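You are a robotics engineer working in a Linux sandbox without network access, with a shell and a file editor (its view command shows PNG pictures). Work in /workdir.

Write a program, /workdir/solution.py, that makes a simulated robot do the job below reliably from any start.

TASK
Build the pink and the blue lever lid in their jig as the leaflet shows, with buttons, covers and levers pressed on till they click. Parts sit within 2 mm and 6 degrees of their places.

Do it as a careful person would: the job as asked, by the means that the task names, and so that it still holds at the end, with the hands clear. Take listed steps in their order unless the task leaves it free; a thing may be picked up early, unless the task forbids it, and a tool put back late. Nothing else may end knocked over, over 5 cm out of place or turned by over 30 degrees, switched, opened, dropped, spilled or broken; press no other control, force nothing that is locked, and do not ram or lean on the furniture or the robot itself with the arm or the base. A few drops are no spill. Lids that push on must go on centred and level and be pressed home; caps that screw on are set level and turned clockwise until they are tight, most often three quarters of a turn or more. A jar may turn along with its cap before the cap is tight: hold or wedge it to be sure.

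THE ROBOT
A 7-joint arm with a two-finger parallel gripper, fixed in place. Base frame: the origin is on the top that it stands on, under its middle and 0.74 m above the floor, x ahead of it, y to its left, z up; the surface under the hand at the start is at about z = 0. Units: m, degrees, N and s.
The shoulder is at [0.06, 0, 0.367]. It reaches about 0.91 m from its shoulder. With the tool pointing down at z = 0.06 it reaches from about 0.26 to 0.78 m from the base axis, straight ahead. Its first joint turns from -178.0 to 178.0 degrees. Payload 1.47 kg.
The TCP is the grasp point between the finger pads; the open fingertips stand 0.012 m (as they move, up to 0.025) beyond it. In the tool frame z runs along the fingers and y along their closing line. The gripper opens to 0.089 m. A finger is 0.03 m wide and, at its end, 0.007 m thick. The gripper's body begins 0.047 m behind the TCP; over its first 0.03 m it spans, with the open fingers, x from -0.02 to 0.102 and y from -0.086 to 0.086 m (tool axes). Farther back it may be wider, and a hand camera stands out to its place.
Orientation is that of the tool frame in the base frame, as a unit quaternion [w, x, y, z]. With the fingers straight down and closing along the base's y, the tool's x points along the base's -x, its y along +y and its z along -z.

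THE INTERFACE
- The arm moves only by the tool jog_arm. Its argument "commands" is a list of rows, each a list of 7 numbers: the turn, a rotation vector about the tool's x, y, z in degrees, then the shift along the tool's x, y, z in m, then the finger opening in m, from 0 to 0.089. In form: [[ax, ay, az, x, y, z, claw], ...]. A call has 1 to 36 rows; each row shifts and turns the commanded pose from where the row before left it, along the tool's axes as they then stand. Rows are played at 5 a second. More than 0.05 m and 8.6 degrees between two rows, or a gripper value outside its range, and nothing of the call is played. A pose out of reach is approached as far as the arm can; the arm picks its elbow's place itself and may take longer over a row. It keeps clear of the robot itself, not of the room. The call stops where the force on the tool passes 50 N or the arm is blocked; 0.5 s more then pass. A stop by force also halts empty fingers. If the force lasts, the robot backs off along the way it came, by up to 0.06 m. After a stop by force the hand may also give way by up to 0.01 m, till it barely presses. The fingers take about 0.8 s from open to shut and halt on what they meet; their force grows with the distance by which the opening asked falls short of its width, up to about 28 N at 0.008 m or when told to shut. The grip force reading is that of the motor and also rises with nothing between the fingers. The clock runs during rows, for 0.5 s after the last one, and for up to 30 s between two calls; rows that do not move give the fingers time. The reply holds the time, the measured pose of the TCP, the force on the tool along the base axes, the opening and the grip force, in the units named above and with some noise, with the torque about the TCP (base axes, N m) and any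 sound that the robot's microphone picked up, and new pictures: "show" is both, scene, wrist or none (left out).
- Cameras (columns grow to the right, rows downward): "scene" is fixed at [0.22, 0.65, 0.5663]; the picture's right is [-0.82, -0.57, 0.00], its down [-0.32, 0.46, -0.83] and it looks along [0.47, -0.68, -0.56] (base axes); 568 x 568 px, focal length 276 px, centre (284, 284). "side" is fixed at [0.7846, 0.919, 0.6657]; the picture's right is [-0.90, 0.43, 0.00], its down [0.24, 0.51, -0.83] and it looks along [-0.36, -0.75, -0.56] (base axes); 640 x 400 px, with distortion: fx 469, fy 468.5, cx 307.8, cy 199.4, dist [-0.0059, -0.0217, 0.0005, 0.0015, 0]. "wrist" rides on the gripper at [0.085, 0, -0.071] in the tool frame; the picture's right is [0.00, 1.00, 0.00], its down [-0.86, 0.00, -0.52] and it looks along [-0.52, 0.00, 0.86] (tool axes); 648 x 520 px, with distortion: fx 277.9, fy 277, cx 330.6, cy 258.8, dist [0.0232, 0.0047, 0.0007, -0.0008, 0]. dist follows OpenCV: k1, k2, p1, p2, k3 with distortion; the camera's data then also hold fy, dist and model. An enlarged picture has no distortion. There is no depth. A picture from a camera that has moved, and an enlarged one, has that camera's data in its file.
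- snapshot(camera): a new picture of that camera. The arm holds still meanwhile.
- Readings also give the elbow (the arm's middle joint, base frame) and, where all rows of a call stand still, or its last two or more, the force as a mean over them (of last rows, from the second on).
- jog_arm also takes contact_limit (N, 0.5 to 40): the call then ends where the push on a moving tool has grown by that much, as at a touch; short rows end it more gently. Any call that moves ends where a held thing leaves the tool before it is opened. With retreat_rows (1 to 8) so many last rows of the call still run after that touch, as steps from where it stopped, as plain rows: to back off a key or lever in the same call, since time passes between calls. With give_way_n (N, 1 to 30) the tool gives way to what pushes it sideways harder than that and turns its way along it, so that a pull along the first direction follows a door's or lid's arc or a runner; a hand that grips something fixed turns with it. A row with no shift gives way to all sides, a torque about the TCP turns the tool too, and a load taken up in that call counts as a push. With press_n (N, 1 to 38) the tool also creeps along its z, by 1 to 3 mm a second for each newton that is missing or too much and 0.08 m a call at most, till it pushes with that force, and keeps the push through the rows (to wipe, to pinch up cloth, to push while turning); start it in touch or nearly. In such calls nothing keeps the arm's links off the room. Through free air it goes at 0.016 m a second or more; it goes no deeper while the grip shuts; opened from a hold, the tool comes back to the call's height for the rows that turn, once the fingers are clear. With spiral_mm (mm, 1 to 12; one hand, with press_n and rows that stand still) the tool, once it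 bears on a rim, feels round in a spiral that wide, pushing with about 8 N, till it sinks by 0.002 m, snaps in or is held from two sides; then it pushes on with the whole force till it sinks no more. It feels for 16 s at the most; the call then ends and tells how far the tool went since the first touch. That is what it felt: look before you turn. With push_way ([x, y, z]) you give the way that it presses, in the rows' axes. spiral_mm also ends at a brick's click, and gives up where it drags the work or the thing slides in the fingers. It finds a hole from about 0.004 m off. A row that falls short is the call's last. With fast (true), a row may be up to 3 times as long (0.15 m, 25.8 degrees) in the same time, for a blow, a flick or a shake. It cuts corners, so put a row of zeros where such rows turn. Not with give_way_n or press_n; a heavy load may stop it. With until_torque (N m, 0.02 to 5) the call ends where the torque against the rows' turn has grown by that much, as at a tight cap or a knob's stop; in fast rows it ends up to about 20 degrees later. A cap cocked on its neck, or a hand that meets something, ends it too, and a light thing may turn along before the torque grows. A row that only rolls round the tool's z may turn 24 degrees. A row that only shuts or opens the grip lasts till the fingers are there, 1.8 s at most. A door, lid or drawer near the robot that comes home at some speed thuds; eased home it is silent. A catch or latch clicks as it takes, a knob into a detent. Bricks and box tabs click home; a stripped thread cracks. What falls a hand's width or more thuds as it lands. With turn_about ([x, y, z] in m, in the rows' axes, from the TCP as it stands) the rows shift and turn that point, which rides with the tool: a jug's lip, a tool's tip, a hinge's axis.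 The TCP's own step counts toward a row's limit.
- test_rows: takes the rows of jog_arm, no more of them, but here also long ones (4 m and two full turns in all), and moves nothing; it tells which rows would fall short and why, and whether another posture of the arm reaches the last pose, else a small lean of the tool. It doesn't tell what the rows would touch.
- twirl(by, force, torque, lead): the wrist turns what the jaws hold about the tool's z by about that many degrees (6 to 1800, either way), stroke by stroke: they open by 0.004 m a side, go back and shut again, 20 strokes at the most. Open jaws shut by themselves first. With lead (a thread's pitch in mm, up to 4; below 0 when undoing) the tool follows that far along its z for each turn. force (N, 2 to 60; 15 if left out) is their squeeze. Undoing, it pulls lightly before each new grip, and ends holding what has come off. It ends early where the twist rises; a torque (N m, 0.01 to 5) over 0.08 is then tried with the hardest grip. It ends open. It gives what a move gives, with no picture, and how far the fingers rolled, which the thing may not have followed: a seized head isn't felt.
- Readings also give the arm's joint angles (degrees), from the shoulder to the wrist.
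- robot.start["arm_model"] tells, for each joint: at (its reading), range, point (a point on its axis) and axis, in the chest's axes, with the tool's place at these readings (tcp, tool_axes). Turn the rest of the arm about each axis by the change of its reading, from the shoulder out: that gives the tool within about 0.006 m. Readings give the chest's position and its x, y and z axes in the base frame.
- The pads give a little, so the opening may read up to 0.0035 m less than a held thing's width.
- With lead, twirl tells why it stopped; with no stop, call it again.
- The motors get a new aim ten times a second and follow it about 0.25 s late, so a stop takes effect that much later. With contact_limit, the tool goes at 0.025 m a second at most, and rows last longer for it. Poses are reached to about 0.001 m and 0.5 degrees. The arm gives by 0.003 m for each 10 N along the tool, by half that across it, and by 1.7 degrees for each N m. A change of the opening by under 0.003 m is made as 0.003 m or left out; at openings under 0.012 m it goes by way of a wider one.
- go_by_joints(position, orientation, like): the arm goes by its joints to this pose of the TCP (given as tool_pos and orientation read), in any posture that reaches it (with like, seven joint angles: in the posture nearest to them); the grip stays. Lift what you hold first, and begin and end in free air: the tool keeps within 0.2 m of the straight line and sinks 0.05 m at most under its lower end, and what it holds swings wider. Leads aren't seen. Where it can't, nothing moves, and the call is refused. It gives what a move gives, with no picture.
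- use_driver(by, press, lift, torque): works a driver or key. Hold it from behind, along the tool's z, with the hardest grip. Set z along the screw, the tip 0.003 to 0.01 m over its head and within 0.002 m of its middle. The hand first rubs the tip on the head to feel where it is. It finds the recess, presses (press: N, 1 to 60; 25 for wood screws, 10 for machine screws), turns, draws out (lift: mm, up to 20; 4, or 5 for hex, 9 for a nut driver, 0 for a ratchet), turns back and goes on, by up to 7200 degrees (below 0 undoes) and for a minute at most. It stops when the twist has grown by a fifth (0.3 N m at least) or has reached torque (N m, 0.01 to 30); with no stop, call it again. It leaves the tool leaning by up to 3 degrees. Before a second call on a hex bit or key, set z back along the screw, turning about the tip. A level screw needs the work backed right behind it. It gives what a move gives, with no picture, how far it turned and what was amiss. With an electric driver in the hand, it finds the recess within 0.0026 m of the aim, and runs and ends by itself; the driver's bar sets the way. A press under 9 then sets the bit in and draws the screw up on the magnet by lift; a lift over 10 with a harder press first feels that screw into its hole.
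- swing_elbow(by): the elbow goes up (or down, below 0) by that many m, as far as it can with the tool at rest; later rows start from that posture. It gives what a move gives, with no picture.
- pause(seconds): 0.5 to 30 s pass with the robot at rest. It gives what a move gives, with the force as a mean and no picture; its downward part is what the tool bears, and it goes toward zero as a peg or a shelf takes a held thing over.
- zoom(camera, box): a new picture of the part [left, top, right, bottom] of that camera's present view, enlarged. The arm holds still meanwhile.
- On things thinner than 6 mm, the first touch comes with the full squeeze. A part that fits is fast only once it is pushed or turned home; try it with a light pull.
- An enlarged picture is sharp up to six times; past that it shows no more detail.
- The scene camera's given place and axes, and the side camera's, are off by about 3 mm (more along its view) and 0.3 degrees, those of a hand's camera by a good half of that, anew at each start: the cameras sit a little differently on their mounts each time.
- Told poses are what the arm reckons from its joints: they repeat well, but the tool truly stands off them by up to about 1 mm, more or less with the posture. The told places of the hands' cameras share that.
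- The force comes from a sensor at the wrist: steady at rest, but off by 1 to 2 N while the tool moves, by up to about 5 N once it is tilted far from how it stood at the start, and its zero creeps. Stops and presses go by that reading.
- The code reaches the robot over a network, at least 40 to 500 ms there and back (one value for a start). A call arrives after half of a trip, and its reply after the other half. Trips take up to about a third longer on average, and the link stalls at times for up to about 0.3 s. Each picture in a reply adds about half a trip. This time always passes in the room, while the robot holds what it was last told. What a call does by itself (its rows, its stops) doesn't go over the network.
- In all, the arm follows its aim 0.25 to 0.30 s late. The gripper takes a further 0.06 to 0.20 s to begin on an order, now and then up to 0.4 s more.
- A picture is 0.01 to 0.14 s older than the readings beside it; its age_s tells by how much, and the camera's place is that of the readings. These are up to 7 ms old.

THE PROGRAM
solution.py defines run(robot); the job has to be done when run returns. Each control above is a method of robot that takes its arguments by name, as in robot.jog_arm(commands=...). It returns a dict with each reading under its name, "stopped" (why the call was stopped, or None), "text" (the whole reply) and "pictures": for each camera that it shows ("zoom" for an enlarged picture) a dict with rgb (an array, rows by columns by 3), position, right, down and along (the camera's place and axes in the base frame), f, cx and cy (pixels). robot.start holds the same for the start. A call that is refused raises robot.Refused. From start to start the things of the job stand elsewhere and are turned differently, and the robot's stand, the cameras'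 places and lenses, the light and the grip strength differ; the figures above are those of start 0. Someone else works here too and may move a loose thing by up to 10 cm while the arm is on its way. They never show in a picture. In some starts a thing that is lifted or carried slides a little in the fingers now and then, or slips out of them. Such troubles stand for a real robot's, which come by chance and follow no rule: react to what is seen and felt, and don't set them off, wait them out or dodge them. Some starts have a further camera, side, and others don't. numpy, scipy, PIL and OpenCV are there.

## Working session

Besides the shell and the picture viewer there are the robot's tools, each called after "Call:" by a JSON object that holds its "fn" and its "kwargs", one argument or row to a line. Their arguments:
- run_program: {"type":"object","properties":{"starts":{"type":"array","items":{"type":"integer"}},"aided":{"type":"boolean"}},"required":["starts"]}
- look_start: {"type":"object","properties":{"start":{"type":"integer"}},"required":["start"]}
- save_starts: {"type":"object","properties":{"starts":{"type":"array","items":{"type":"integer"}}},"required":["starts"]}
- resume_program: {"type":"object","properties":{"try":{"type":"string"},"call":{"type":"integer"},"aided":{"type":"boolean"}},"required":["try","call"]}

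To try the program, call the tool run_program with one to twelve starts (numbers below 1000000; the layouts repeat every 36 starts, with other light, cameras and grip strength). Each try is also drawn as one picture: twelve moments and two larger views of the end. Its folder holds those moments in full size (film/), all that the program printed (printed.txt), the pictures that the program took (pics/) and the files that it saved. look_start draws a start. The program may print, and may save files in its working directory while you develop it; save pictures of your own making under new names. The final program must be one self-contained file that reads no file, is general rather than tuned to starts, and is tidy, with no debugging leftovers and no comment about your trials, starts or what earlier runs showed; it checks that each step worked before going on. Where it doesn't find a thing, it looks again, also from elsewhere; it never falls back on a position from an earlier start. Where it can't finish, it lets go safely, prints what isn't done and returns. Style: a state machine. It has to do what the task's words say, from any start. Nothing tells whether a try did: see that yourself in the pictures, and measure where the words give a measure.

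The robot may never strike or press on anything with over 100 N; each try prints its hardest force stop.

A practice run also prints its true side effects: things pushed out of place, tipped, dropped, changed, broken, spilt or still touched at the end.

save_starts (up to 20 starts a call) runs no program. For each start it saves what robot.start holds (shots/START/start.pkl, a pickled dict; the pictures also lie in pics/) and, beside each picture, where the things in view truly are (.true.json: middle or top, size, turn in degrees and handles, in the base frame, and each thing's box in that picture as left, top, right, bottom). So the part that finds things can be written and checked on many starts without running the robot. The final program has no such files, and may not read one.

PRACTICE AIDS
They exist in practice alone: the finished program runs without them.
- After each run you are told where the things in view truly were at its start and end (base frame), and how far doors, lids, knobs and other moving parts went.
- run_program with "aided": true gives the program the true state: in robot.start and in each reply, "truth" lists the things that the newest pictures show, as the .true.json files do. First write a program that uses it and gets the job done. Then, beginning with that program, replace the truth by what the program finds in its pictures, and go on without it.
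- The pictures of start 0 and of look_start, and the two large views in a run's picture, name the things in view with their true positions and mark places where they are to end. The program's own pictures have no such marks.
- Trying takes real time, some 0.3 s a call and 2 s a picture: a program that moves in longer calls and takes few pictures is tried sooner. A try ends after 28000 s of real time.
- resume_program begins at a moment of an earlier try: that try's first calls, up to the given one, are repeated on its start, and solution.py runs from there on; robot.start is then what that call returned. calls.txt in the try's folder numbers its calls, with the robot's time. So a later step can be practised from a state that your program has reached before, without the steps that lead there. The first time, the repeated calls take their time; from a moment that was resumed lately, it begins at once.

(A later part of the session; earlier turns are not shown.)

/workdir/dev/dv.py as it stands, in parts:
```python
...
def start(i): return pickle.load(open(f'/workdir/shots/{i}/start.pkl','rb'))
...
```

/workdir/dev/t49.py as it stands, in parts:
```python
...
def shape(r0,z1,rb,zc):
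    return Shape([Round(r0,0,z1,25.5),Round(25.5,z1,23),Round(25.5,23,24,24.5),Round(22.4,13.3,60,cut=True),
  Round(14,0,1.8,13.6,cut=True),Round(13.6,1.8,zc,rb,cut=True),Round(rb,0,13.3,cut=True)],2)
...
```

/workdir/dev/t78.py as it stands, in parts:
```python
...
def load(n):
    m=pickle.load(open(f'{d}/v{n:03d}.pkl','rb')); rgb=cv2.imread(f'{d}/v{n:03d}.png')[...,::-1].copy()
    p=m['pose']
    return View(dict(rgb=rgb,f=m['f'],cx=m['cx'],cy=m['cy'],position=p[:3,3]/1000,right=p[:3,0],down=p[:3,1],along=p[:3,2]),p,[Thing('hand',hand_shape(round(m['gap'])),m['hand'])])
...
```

View /workdir/runs/092_start192/film.png

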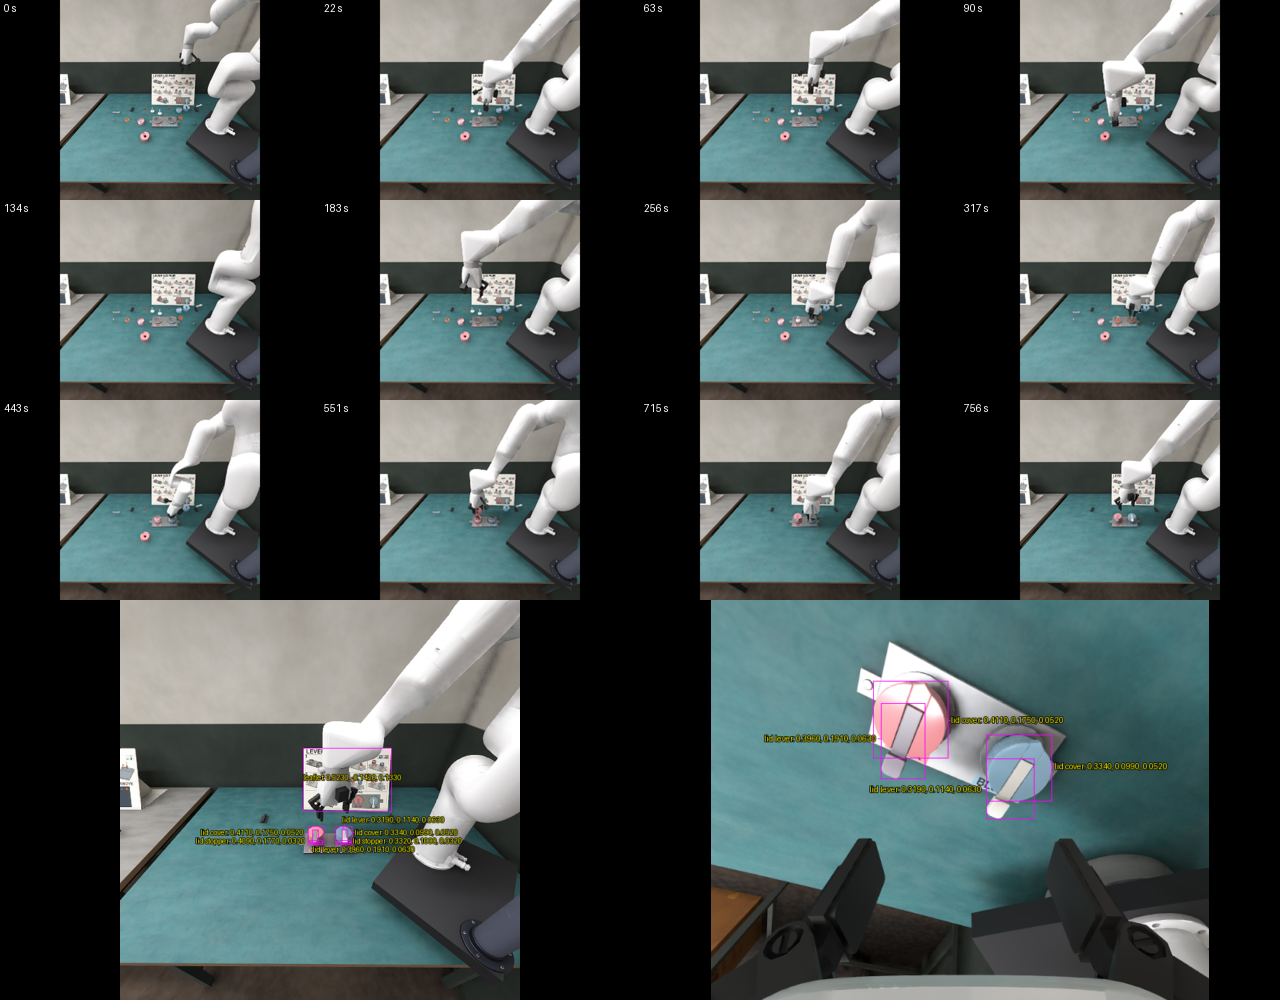

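```bash
cd /workdir; sed -n 70,140p runs/092_start192/calls.txt | tr '\n' ';'; echo; python3 - <<'EOF'
import json,glob,numpy as np
for f in sorted(glob.glob('/workdir/runs/092_start192/pics/*_zoom.json'))[:36]:
    d=json.load(open(f))
    p=np.array(d['position']);r=np.array(d['right']);dn=np.array(d['down']);al=np.array(d['along'])
    # tool axes
    y=r; x=-0.86*dn-0.52*al; z=-0.52*dn+0.86*al
    tcp=p-0.085*x+0.071*z
    print(f[-13:-10], (tcp*1000).round(), 'az %.0f r %.0f'%(np.degrees(np.arctan2(tcp[1],tcp[0])),1000*np.hypot(*tcp[:2])), 'x',x.round(2),'z',z.round(2))
print(d.keys())
EOF
cat dev/src/f_moving.py
```

```text
70 130.7 s pause;71 130.8 s zoom;72 133.7 s jog_arm;73 135.8 s go_by_joints;74 137.8 s go_by_joints;75 139.2 s jog_arm;76 140.3 s pause;77 140.5 s zoom;78 146.4 s pause;79 146.6 s zoom;80 150.2 s go_by_joints;81 151.5 s pause;82 151.7 s zoom;83 157.1 s pause;84 157.2 s zoom;85 161.7 s go_by_joints;86 162.9 s pause;87 163.1 s zoom;88 167.8 s go_by_joints;89 169.0 s pause;90 169.2 s zoom;91 175.2 s go_by_joints;92 176.3 s pause;93 176.5 s zoom;94 182.7 s jog_arm;95 185.8 s go_by_joints;96 189.0 s go_by_joints;97 190.0 s jog_arm;98 191.2 s pause;99 191.4 s zoom;100 194.2 s pause;101 194.4 s zoom;102 197.9 s go_by_joints;103 199.1 s pause;104 199.3 s zoom;105 205.2 s jog_arm;106 206.7 s go_by_joints;107 208.6 s jog_arm;108 209.8 s pause;109 210.0 s zoom;110 212.5 s jog_arm;111 215.8 s jog_arm;112 217.1 s jog_arm;113 218.3 s jog_arm;114 219.5 s go_by_joints;115 220.4 s jog_arm;116 221.6 s pause;117 221.8 s zoom;118 223.1 s jog_arm;119 225.8 s jog_arm;120 227.2 s jog_arm;121 228.4 s jog_arm;122 229.6 s pause;123 229.7 s zoom;124 231.3 s jog_arm;125 233.4 s go_by_joints;126 235.2 s jog_arm;127 236.4 s pause;128 236.6 s zoom;129 238.7 s jog_arm;130 242.0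 s jog_arm;131 243.3 s jog_arm;132 244.6 s jog_arm;133 246.4 s go_by_joints;134 247.3 s jog_arm;135 248.5 s pause;136 248.7 s zoom;137 249.8 s jog_arm;138 250.8 s jog_arm;139 251.7 s jog_arm;140 252.7 s jog_arm;
006 [290.  15. 299.] az 3 r 290 x [-0.84 -0.56 -0.  ] z [ 0.    0.   -1.01]
009 [290.  15. 299.] az 3 r 290 x [-0.84 -0.56 -0.  ] z [ 0.  0. -1.]
014 [366. 161. 182.] az 24 r 400 x [ 0.09 -1.   -0.  ] z [ 0.  0. -1.]
018 [349. 133. 182.] az 21 r 374 x [0.91 0.42 0.01] z [ 0.    0.01 -1.  ]
021 [382. 127. 182.] az 18 r 403 x [-0.71  0.71  0.  ] z [-0.    0.   -1.01]
026 [675. 209. 299.] az 17 r 707 x [-0.16  0.99  0.  ] z [ 0.  0. -1.]
029 [675. 209. 299.] az 17 r 707 x [-0.16  0.99  0.  ] z [ 0.  0. -1.]
031 [675. 209. 299.] az 17 r 707 x [-0.16  0.99  0.  ] z [ 0.  0. -1.]
034 [675. 209. 299.] az 17 r 707 x [-0.16  0.99  0.  ] z [ 0.  0. -1.]
038 [343.  97. 299.] az 16 r 357 x [0.95 0.33 0.  ] z [ 0.    0.   -1.01]
041 [343.  97. 299.] az 16 r 357 x [0.95 0.33 0.  ] z [ 0.  0. -1.]
044 [343.  97. 299.] az 16 r 357 x [0.95 0.33 0.  ] z [ 0.    0.   -1.01]
048 [487. 488. 299.] az 45 r 690 x [ 0.66  0.76 -0.  ] z [-0.  0. -1.]
051 [487. 488. 299.] az 45 r 690 x [ 0.66  0.76 -0.  ] z [-0.  0. -1.]
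056 [310. 285. 209.] az 43 r 421 x [ 0.66  0.76 -0.  ] z [-0.    0.   -1.01]
059 [310. 285. 209.] az 43 r 421 x [ 0.66  0.76 -0.  ] z [-0.    0.   -1.01]
065 [ 182. -360.  299.] az -63 r 404 x [ 0.33 -0.95 -0.  ] z [ 0.    0.   -1.01]
067 [ 182. -360.  299.] az -63 r 404 x [ 0.33 -0.95 -0.  ] z [ 0.    0.   -1.01]
078 [  75. -230.  209.] az -72 r 242 x [ 0.07 -1.   -0.  ] z [ 0.  0. -1.]
080 [  75. -230.  209.] az -72 r 242 x [ 0.07 -1.   -0.  ] z [ 0.  0. -1.]
083 [  75. -230.  209.] az -72 r 242 x [ 0.07 -1.   -0.  ] z [ 0.  0. -1.]
090 [  80. -298.  300.] az -75 r 308 x [ 0.06 -1.   -0.02] z [ 0.01  0.02 -1.  ]
092 [  80. -298.  300.] az -75 r 308 x [ 0.06 -1.   -0.02] z [ 0.01  0.02 -1.  ]
099 [343.  96. 299.] az 16 r 356 x [0.95 0.33 0.  ] z [ 0.  0. -1.]
102 [343.  96. 299.] az 16 r 356 x [0.95 0.33 0.  ] z [ 0.  0. -1.]
105 [675. 210. 299.] az 17 r 706 x [0.95 0.33 0.  ] z [ 0. -0. -1.]
108 [675. 210. 299.] az 17 r 706 x [0.95 0.33 0.  ] z [ 0. -0. -1.]
111 [487. 489. 299.] az 45 r 690 x [ 0.86 -0.52  0.  ] z [ 0. -0. -1.]
115 [266. 422. 299.] az 58 r 498 x [ 0.96 -0.28  0.  ] z [ 0.  0. -1.]
118 [599. 361. 299.] az 31 r 700 x [-0.41  0.92  0.  ] z [-0.    0.   -1.01]
125 [ 183. -361.  299.] az -63 r 404 x [-0.76  0.66 -0.  ] z [ 0. -0. -1.]
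128 [ 183. -361.  299.] az -63 r 404 x [-0.76  0.66 -0.  ] z [ 0. -0. -1.]
131 [354. -58. 299.] az -9 r 359 x [-0.02 -1.   -0.  ] z [ 0.01  0.   -1.  ]
137 [463. 100. 108.] az 12 r 474 x [ 0.34 -0.94  0.  ] z [ 0. -0. -1.]
146 [410. 176.  90.] az 23 r 446 x [ 0.57 -0.82 -0.  ] z [-0.  0. -1.]
153 [409. 176. 110.] az 23 r 445 x [ 0.57 -0.82  0.  ] z [ 0.01 -0.   -1.01]
dict_keys(['position', 'right', 'down', 'along', 'f', 'cx', 'cy', 'age_s'])
# ------------------------------------------------------------------ moving

class Trouble(Exception):
    """A step did not go as it should."""


class NoWay(Trouble):
    """There is no free way to a pose; nothing has moved."""


class Room:
    """The things that are known to be there: those that stay, and those that lie loose on the bench."""

    def __init__(self):
        self.table = Thing("table", TABLE, SAME, 0)
        self.stand = Thing("stand", STAND, SAME, 4)
        self.fixed = [self.table, self.stand, Thing("pole", POLE, frame((-100, 163, 0)), 5)]
        self.loose = []

    def named(self, name):
        return [thing for thing in self.loose if thing.name == name]

    def screens(self, *but):
        return [thing for thing in self.fixed if thing not in but and thing.name not in ("table", "walls")]

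    def clearance(self, balls, but=()):
        """How far the balls are from the things, beyond their margins; 40 at most."""
        points, radii = balls[:, :3], balls[:, 3]
        middle = points.mean(0)
        reach = (norm(points - middle, axis=1) + radii).max()
        least = 40
        for thing in self.fixed + self.loose:
            limit = thing.shape.radius + thing.margin + least
            if thing not in but and norm(thing.middle - middle) < limit + reach:
                local = moved(inverse(thing.pose), points)
                near = thing.shape.bounds.distance(local) - radii < thing.margin + least
                if near.any():
                    least = min(least, (thing.shape.distance(local[near]) - radii[near]).min() - thing.margin)
        return least


class Pilot:
    """Plans and makes the moves that keep clear of the room. The load is a thing whose pose is that in the hand."""
    TOP = 330

    def __init__(self, arm, room):
        self.arm, self.room = arm, room
        self.load = None

    def hand_clearance(self, pose, gap, but=(), load=None):
        balls = hand_balls(round(gap))
        if load:
            balls = np.vstack([balls, np.c_[load.corners, np.zeros(len(load.shape.corners))]])
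        return self.room.clearance(np.c_[moved(pose, balls[:, :3]), balls[:, 3]], but)

    def arm_clearance(self, joints):
        return self.room.clearance(self.arm.chain.balls(joints), [self.room.stand])

    def reaches(self, *poses):
        postures = (self.arm.chain.plain(pose) if stretch(pose) > 190 else None for pose in poses)
        return all(joints is not None and abs(joints[6]) < 162 and self.arm_clearance(joints) > 3
                   for joints in postures)

    def passable(self, postures, gap, berth):
        least = min(0, self.arm_clearance(postures[0]) - 3)
        return (all(self.arm_clearance(joints) >= least for joints in postures)
                and self.is_free([self.arm.chain.forward(joints)[0] for joints in postures], gap, berth))

    def is_free(self, poses, gap, berth):
        """Whether the hand's way is free; toward its ends the hand may come closer to things than the berth."""
        gone = np.r_[0, np.cumsum(norm(np.diff(place_of(np.array(poses)), axis=0), axis=1))]
        first, last = (self.hand_clearance(pose, gap, load=self.load) - 1.5 for pose in (poses[0], poses[-1]))
        needs = np.minimum(berth, np.minimum(first + 0.1 * gone, last + 0.1 * (gone[-1] - gone)))
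        return all(self.hand_clearance(pose, gap, load=self.load) >= need for pose, need in zip(poses, needs))

    def route(self, goal, gap):
        """The lowest way to the goal, as poses that lead up, postures that lead across and poses that lead down."""
        chain, aim = self.arm.chain, self.arm.aim
        ends, step = (polar(aim), polar(goal)), 20 if self.load else 36
        if (abs(ends[1] - ends[0]) < [10, 120, 120, 20, 20, 45]).all():
            postures = chain.follow([aim, *line(aim, goal, 12)], self.arm.joints)
            if postures and self.passable(postures, gap, 12):
                return line(aim, goal, step), [], []
        level = max(ends[0][2], ends[1][2], 75)
        heights = [*sorted({min(level + rise, max(level, self.TOP)) for rise in (0, 30, 70, 130, 330)}), 150]
        rings = (0, 999), (300, 580), (390, 400), (280, 290)
        for berth, height, ring, leaning in product((12, 2), heights, rings, (True, False)):
            first, last = (from_polar(azimuth, np.clip(radius, *ring), height, *np.array(lean) * leaning, spin)
                           for azimuth, radius, _, *lean, spin in ends)
            up = chain.follow([aim, *sweep(aim, first, 18)], self.arm.joints)
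            posture = chain.plain(last) if up else None
            down = posture is not None and chain.follow(sweep(last, goal, 18), posture)
            for stops in chain.crossings(up[-1], posture) if down else ():
                if self.passable(up + between(*stops) + down, gap, berth):
                    return sweep(aim, first, step), stops[1:], sweep(last, goal, step)
        raise NoWay("there is no free way for the arm")

    def cross(self, joints):
        """Takes the posture. Where the robot declines that, the hand goes there by rows, in an arc if that is free."""
        arm = self.arm
        try:
            return arm.take_posture(joints)
        except arm.robot.Refused:
            stops = [arm.aim, *(arm.chain.forward(posture)[0] for posture in between(arm.joints, joints)[1:])]
            arc = sweep(arm.aim, stops[-1], 18)
            note('REFUSED', joints, self.is_free([arm.aim, *arc], arm.gap, 8))  #dbg
            if self.is_free([arm.aim, *arc], arm.gap, 8):
                return arm.play(arc)
            return arm.play([pose for a, b in zip(stops, stops[1:]) for pose in line(a, b)])

    def travel(self, goal, claw=None):
        """Goes to the goal, with the fingers at this opening."""
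        arm = self.arm
        up, across, down = self.route(goal, max(arm.gap, claw or 0))
        up = [] if claw in (None, arm.claw) and agree(arm.aim, up[-1], 1, 1) else up
        arrived = arm.play(up, claw) and all(self.cross(joints) for joints in across)
        if not (arrived and (agree(arm.aim, goal, 1, 1) or arm.play(down))):
            raise Trouble(f"a move ended early ({arm.stopped})")
        arm.trim()

    def try_travel(self, goal, claw=None):
        """Goes to the goal if there is a way, and tells whether there was."""
        try:
            if not self.reaches(goal):
                return False
            self.travel(goal, claw)
        except NoWay:
            return False
        return True


class Eye:
    """The hand's camera."""

    def __init__(self, robot, arm):
        self.robot, self.arm = robot, arm
        self.plain = View(robot.start["pictures"]["wrist"])
        self.mount = inverse(arm.pose) @ self.plain.pose
        self.casts = [np.zeros(3), *self.plain.bench_casts()]

    def preview(self, pose):
        """The plain view's geometry with the hand in this pose."""
        self.plain.pose = pose @ self.mount
        return self.plain

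    def take(self, window):
        """An enlarged picture of the window, taken at rest."""
        self.arm.rest()
        picture = self.robot.zoom(camera="wrist", box=[int(side) for side in window])["pictures"]["zoom"]
        hand = Thing("hand", hand_shape(round(self.arm.gap)), self.arm.pose)
        view = View(picture, self.arm.pose @ self.mount, [hand])
        self.casts += view.bench_casts()
        view.cast = np.median(self.casts, 0)
        keep(view, self.arm)  #dbg
        note('   cast', (100 * view.cast).round())  #dbg
        return view

    def look(self, points):
        """A picture that just holds the points."""
        plain = self.preview(self.arm.pose)
        pixels = plain.project(points.reshape(-1, 3))
        size = plain.size * np.clip((np.ptp(pixels, axis=0) / plain.size).max(), 1 / 6, 0.98)
        corner = np.clip((pixels.min(0) + pixels.max(0) - size) / 2, 1, plain.size - size - 1)
        return self.take([*corner, *(corner + size)])

    def look_round(self, place, radius):
        return self.look(place + radius * compass(np.arange(0, 360, 30)))
```

```bash
cd /workdir; cat dev/src/d_arm.py
```

```text
# --------------------------------------------------------------------- arm

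PIVOT = 60 * X
SHOULDER = PIVOT + 367 * Z
WRIST = -247 * Z  # in the tool's axes
OPEN = 89


def polar(pose):
    """A hand pose as azimuth, radius, height, two leans and spin; at no spin the camera is outermost."""
    offset = place_of(pose) - PIVOT
    local = turned(Z, -heading_of(offset)) @ pose
    lean = swing(-Z, local[:3, 2])
    spin = heading_of((frame(turn=-lean) @ local)[:3, 0])
    return np.array([heading_of(offset), norm(offset[:2]), offset[2], lean[0], lean[1], spin])


def spin_of(pose):
    """The spin of a hand whose closing line is level."""
    return wrapped(heading_of(pose[:3, 1]) + 90 - heading_of(place_of(pose) - PIVOT))


def from_polar(azimuth, radius, height, roll, pitch, spin):
    return (frame(PIVOT + compass(azimuth) * radius + Z * height, Z * azimuth) @ frame(turn=(roll, pitch, 0))
            @ turned(Z, spin) @ turned(X, 180))


def sweep(start, goal, step=36):
    """The poses of an arc round the robot, close enough together for rows of a move."""
    first, last = polar(start), polar(goal)
    change = last - first
    length = norm([np.radians(change[0]) * max(first[1], last[1]), change[1], change[2]])
    leaning = norm(change[3:5])
    angle = abs(change[0] + change[5]) + leaning + abs(change[0]) * np.radians(norm(last[3:5]) + leaning)
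    count = int(max(1, np.ceil(length / step), np.ceil(angle / 8)))
    return [from_polar(*first + change * (k + 1) / count) for k in range(count)]


def line(start, goal, step=36):
    """The poses of a straight move."""
    change = inverse(start) @ goal
    shift, turn = place_of(change), turn_of(change)
    count = int(max(1, np.ceil(norm(shift) / step), np.ceil(norm(turn) / 8)))
    return [start @ frame(shift * (k + 1) / count, turn * (k + 1) / count) for k in range(count)]


def between(*stops):
    """The postures of straight moves by the joints from stop to stop."""
    return [joints for first, last in zip(stops, stops[1:])
            for joints in np.linspace(first, last, 2 + int((abs(last - first) * [4, 4, 3, 3, 2, 2, 1]).max() / 8))]


def raised(pose, by):
    return frame(Z * by) @ pose


def backed(pose, by):
    return pose @ frame(-Z * by)


def stretch(pose):
    """How far the wrist is from the shoulder."""
    return norm(moved(pose, WRIST) - SHOULDER)


def is_roomy(pose):
    """Whether the arm has room for small moves to all sides; more folded than that, it tends to swing its elbow."""
    return stretch(pose) > 232


def agree(first, second, shift, turn):
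    change = inverse(first) @ second
    return norm(place_of(change)) < shift and norm(turn_of(change)) < turn


class Chain:
    """The arm's joints, from the model that the robot gives of itself."""

    def __init__(self, start, tool):
        model, chest = start["arm_model"], np.array(start["chest axes"])
        self.zero, self.tool = np.array(model["at"]), tool
        self.low, self.high = np.array(model["range"]).T + [[6], [-6]]
        self.low[3], self.high[3] = 36, self.high[3] + 4  # the elbow may fold nearly shut, but not stretch out
        self.points = (np.array(model["point"]) @ chest + start["chest position"]) * 1000
        self.axes = unit(np.array(model["axis"]) @ chest)

    def forward(self, joints):
        """The tool's pose, and each joint's place and axis."""
        pose, points, axes = SAME, [], []
        for point, axis, angle in zip(self.points, self.axes, joints - self.zero):
            points.append(moved(pose, point))
            axes.append(pose[:3, :3] @ axis)
            step = turned(axis, angle)
            step[:3, 3] = point - step[:3, :3] @ point
            pose = pose @ step
        return pose @ self.tool, np.array(points), np.array(axes)

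    def solve(self, goal, joints, rounds, ease=np.ones(7), slack=0):
        """The posture near this one that reaches the goal within the joints' ranges, or None."""
        for _ in range(rounds):
            pose, points, axes = self.forward(joints)
            twist = cv2.Rodrigues(goal[:3, :3] @ pose[:3, :3].T)[0].ravel()
            error = np.r_[place_of(goal) - place_of(pose), 200 * twist]
            if norm(error) < 0.5:
                return joints if ((joints > self.low - slack) & (joints < self.high + slack)).all() else None
            effect = np.c_[np.cross(axes, place_of(pose) - points), 200 * axes].T * ease
            step = ease * np.degrees(effect.T @ np.linalg.solve(effect @ effect.T + 30 * np.eye(6), error))
            joints = joints + step / max(1, abs(step).max() / 20)
        return None

    def plain(self, goal):
        """The posture for a goal that keeps the elbow upright, or None."""
        azimuth, radius, *_, spin = polar(goal)
        guess = np.array([azimuth, radius / 10 - 15, 0, 200 - radius / 5, 0, radius / 12, -spin])
        return self.solve(goal, guess, 25, np.array([1, 1, 0.3, 1, 1, 1, 1]))

    def follow(self, poses, joints):
        """The postures in which the arm would pass the poses, or None."""
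        postures, slack = [], np.maximum(joints - self.high, self.low - joints).clip(0) + 1
        for pose in poses:
            joints = self.solve(pose, joints, 8, slack=slack)
            if joints is None:
                return None
            postures.append(joints)
        return postures

    def crossings(self, first, last):
        """Rows of postures that lead from one to another: straight by the joints, or with the hand kept to an arc."""
        yield np.linspace(first, last, 2 + int(abs(last - first)[0] / 70))
        arc = np.linspace(polar(self.forward(first)[0]), polar(self.forward(last)[0]), 5)
        stops = [self.solve(from_polar(*place), guess, 25) for place, guess in zip(arc, np.linspace(first, last, 5))]
        if all(stop is not None for stop in stops):
            yield stops

    def balls(self, joints):
        """Rows of (x, y, z, radius) that cover the arm from the upper arm to the wrist."""
        tool, points, axes = self.forward(joints)
        wrist = moved(tool, WRIST)
        links = ((points[1], points[2], 60), (points[3], points[5], 66), (points[5], wrist, 58),
                 (wrist, moved(tool, -160 * Z), 48), (points[3] - 45 * axes[3], points[3] + 45 * axes[3], 58))
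        return np.vstack([np.c_[np.linspace(a, b, 6), np.full(6, radius)] for a, b, radius in links])


class Arm:
    """The robot's controls in millimetres. The aim is the pose that the robot was last told."""

    def __init__(self, robot):
        self.robot = robot
        self.clicks = 0
        self.read(robot.start)
        self.aim, self.claw = self.pose, min(self.gap, OPEN)
        self.chain = Chain(robot.start, self.pose)

    def read(self, reply):
        turn = Rotation.from_quat(np.roll(reply["orientation"], -1)).as_rotvec(degrees=True)
        self.pose = frame(np.array(reply["tool_pos"]) * 1000, turn)
        self.joints = np.array(reply["joint angles"], float)
        self.gap = reply["finger_gap"] * 1000
        self.force = np.array(reply.get("mean force", reply["wrist_force"]), float)
        self.stopped = reply["stopped"]
        self.clicks += any(sound in str(reply.get("heard", "")) for sound in ("snap", "click"))
        trace(self, reply)  #dbg

    def play(self, poses, claw=None, **options):
        """Goes through the poses; False if the robot stopped on the way."""
        self.claw = self.claw if claw is None else claw
        for first in range(0, len(poses), 36):
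            path = [self.aim, *poses[first:first + 36]]
            steps = [inverse(a) @ b for a, b in zip(path, path[1:])]
            rows = [[*turn_of(step).tolist(), *(place_of(step) / 1000).tolist(), self.claw / 1000] for step in steps]
            self.read(self.robot.jog_arm(commands=rows, **options))
            self.aim = path[-1]
            if self.stopped:
                self.aim = self.pose.copy()
                if "contact_limit" in options:
                    way = unit(place_of(path[-1]) - place_of(path[0]))
                    self.aim = frame(way * (way @ (place_of(self.pose) - place_of(path[0])))) @ path[0]
                return False
        return True

    def go(self, goal, step=36, **options):
        """A straight move through free air, after which aim and pose have to agree."""
        arrived = self.play(line(self.aim, goal, step), **options)
        self.trim()
        return arrived

    def trim(self):
        """Draws the aim toward the pose, so that small errors in keeping track of it die away."""
        error = inverse(self.aim) @ self.pose
        share = 1 if norm(place_of(error)) > 2.5 else 0.12
        self.aim = self.aim @ frame(share * place_of(error), share * turn_of(error))

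    def feel(self, goal, limit, step=3):
        """A slow straight move, slowest toward its end, that stops at a touch; True if it touched."""
        poses = [self.aim, *line(self.aim, goal, step)]
        near = max(0, len(poses) - 1 - round(6 / step))
        return not self.play(poses[1:near + 1] + line(poses[near], goal, step / 2), contact_limit=limit)

    def centre(self, goal, within, point=(0, 0, 0)):
        """Overdrives the aim sideways, since the joints stick a little, till this point of the hand is at its goal."""
        for _ in range(4):
            error = (moved(goal, point) - moved(self.pose, point)) * (1, 1, 0)
            if norm(error) > within:
                self.play([frame(0.7 * error) @ self.aim])

    def rub(self, depth, radius):
        """Bears down and goes round a small circle, so that what is held slips off a rim."""
        low = raised(self.aim, -depth)
        self.play([low, *(frame(radius * way) @ low for way in compass(np.arange(0, 361, 45))), low])

    def grip(self, claw):
        self.play([self.aim], claw)

    def rest(self):
        self.read(self.robot.pause(seconds=0.5))

    def take_posture(self, joints):
        """Goes straight by the joints; False if the robot stopped on the way."""
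        goal = self.chain.forward(joints)[0]
        turn = np.roll(Rotation.from_matrix(goal[:3, :3]).as_quat(), 1)
        self.read(self.robot.go_by_joints(position=(place_of(goal) / 1000).tolist(), orientation=turn.tolist(),
                                          like=joints.tolist()))
        self.aim = self.pose if self.stopped else goal
        return not self.stopped
```

```bash
cd /workdir; cat > solution.py <<'EOF'
def run(robot):
    print(robot.start["text"])
    robot.snapshot(camera="scene")
    robot.snapshot(camera="side")
    robot.snapshot(camera="wrist")
EOF
```

```text
(no output)
```

Call:
{"fn": "resume_program", "kwargs": {
  "try": "092_start192",
  "call": 65
}}

```text
start 192: the program ran to its end; ended at 123 s after 3 calls; force stops 1, the hardest at 50 N; side effects: none; picture: runs/093_start192/film.png
truly, at the start (base frame, m): lid valve middle [0.533, 0.128, 0.023], turned -149.0 degrees; valve seal middle [0.599, 0.345, 0.006], turned 2.0 degrees; lid stopper middle [0.497, 0.278, 0.012], turned -169.0 degrees; valve spring middle [0.685, 0.421, 0.008], turned 162.0 degrees; lid valve middle [0.464, 0.101, 0.023], turned 146.0 degrees; valve seal middle [0.303, 0.016, 0.006], turned -135.0 degrees; lid stopper middle [0.362, -0.047, 0.012], turned -136.0 degrees; valve spring middle [0.195, -0.007, 0.008], turned 6.0 degrees; valve button middle [0.607, 0.161, 0.006], turned 146.0 degrees; lid cover middle [0.366, 0.336, 0.014], turned 171.0 degrees; lid lever middle [0.747, 0.372, 0.005], turned 43.0 degrees; valve button middle [0.45, -0.008, 0.006], turned 23.0 degrees; lid cover middle [0.331, -0.117, 0.014], turned -43.0 degrees; lid lever middle [0.264, -0.248, 0.005], turned 69.0 degrees; leaflet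 middle [0.523, -0.142, 0.133], turned -137.0 degrees
truly, at the end (base frame, m): lid valve middle [0.533, 0.128, 0.023], turned -149.0 degrees; valve seal middle [0.599, 0.345, 0.006], turned 2.0 degrees; lid stopper middle [0.497, 0.278, 0.012], turned -169.0 degrees; valve spring middle [0.685, 0.421, 0.008], turned 162.0 degrees; lid valve middle [0.464, 0.101, 0.023], turned 146.0 degrees; valve seal middle [0.303, 0.016, 0.006], turned -135.0 degrees; lid stopper middle [0.362, -0.047, 0.012], turned -136.0 degrees; valve spring middle [0.195, -0.007, 0.008], turned 6.0 degrees; valve button middle [0.607, 0.161, 0.006], turned 146.0 degrees; lid cover middle [0.366, 0.336, 0.014], turned 171.0 degrees; lid lever middle [0.747, 0.372, 0.005], turned 43.0 degrees; valve button middle [0.45, -0.008, 0.006], turned 23.0 degrees; lid cover middle [0.331, -0.117, 0.014], turned -43.0 degrees; lid lever middle [0.264, -0.248, 0.005], turned 69.0 degrees
time: 122.5
tool_pos: [0.0891, -0.3994, 0.3239]
orientation: [-0.007, 0.733, -0.68, 0.0]
wrist_force: [0.8, 1.3, -0.5]
ft_torque: [-0.04, 0.05, 0.08]
finger_gap: 0.0887
gripper_force: 0.0
joint angles: [-88.2, -12.5, 1.9, 130.6, 1.1, 62.4, -1.1]
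elbow: [0.061, 0.0121, 0.664]
chest position: [0.0, -0.0002, 0.3668]
chest axes: [[1.0, 0.0, 0.0], [0.0, 1.0, 0.0], [0.0, 0.0, 1.0]]
stops so far: 1, the hardest at 50 N
stopped: the force on the tool passed its limit at 50 N (the readings are from after the stop); the commanded pose is now the measured one
```

Call:
{"fn": "resume_program", "kwargs": {
  "try": "092_start192",
  "call": 64
}}

```text
start 192: the program ran to its end; ended at 122 s after 3 calls; force stops 0; side effects: none; picture: runs/094_start192/film.png
truly, at the start (base frame, m): lid valve middle [0.533, 0.128, 0.023], turned -149.0 degrees; valve seal middle [0.599, 0.345, 0.006], turned 2.0 degrees; lid stopper middle [0.497, 0.278, 0.012], turned -169.0 degrees; valve spring middle [0.685, 0.421, 0.008], turned 162.0 degrees; lid valve middle [0.464, 0.101, 0.023], turned 146.0 degrees; valve seal middle [0.303, 0.016, 0.006], turned -135.0 degrees; lid stopper middle [0.362, -0.047, 0.012], turned -136.0 degrees; valve spring middle [0.195, -0.007, 0.008], turned 6.0 degrees; valve button middle [0.607, 0.161, 0.006], turned 146.0 degrees; lid cover middle [0.366, 0.336, 0.014], turned 171.0 degrees; lid lever middle [0.747, 0.372, 0.005], turned 43.0 degrees; valve button middle [0.45, -0.008, 0.006], turned 23.0 degrees; lid cover middle [0.331, -0.117, 0.014], turned -43.0 degrees; lid lever middle [0.264, -0.248, 0.005], turned 69.0 degrees; leaflet middle [0.523, -0.142, 0.133], turned -137.0 degrees
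truly, at the end (base frame, m): lid valve middle [0.533, 0.128, 0.023], turned -149.0 degrees; valve seal middle [0.599, 0.345, 0.006], turned 2.0 degrees; lid stopper middle [0.497, 0.278, 0.012], turned -169.0 degrees; valve spring middle [0.685, 0.421, 0.008], turned 162.0 degrees; lid valve middle [0.464, 0.101, 0.023], turned 146.0 degrees; valve seal middle [0.303, 0.016, 0.006], turned -135.0 degrees; lid stopper middle [0.362, -0.047, 0.012], turned -136.0 degrees; valve spring middle [0.195, -0.007, 0.008], turned 6.0 degrees; valve button middle [0.607, 0.161, 0.006], turned 146.0 degrees; lid cover middle [0.366, 0.336, 0.014], turned 171.0 degrees; lid lever middle [0.747, 0.372, 0.005], turned 43.0 degrees; valve button middle [0.45, -0.008, 0.006], turned 23.0 degrees; lid cover middle [0.331, -0.117, 0.014], turned -43.0 degrees; lid lever middle [0.264, -0.248, 0.005], turned 69.0 degrees
time: 120.7
tool_pos: [0.0759, -0.2291, 0.2999]
orientation: [0.0, 0.731, -0.683, 0.001]
wrist_force: [-0.1, -0.1, 0.2]
ft_torque: [0.02, -0.02, 0.0]
finger_gap: 0.0887
gripper_force: 0.0
joint angles: [-89.7, -51.2, 3.1, 161.2, 2.6, 69.8, -2.6]
elbow: [0.062, 0.1951, 0.592]
joints allow a turn about the tool's z of: [240.0, 0.0]
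chest position: [0.0, -0.0001, 0.3668]
chest axes: [[1.0, 0.0, 0.0], [0.0, 1.0, 0.0], [0.0, 0.0, 1.0]]
```

```bash
cd /workdir; cp dev/final_092.py solution.py
```

```text
(no output)
```

```bash
cd /workdir; ls runs/093_start192/pics runs/094_start192/pics; python3 - <<'EOF'
import cv2,glob,numpy as np
rows=[]
for r in ('094','093'):
    ims=[]
    for c in ('scene','side','wrist'):
        f=sorted(glob.glob(f'/workdir/runs/{r}_start192/pics/*_{c}.png'))[-1]
        im=cv2.imread(f); s=480/im.shape[0]; ims.append(cv2.resize(im,None,fx=s,fy=s)[:480])
    rows.append(np.hstack(ims))
w=min(r.shape[1] for r in rows)
cv2.imwrite('/tmp/a.png',np.vstack([r[:,:w] for r in rows]))
EOF
```

```text
runs/093_start192/pics:
085_scene.json
085_scene.png
086_side.json
086_side.png
087_wrist.json
087_wrist.png

runs/094_start192/pics:
084_scene.json
084_scene.png
085_side.json
085_side.png
086_wrist.json
086_wrist.png
```

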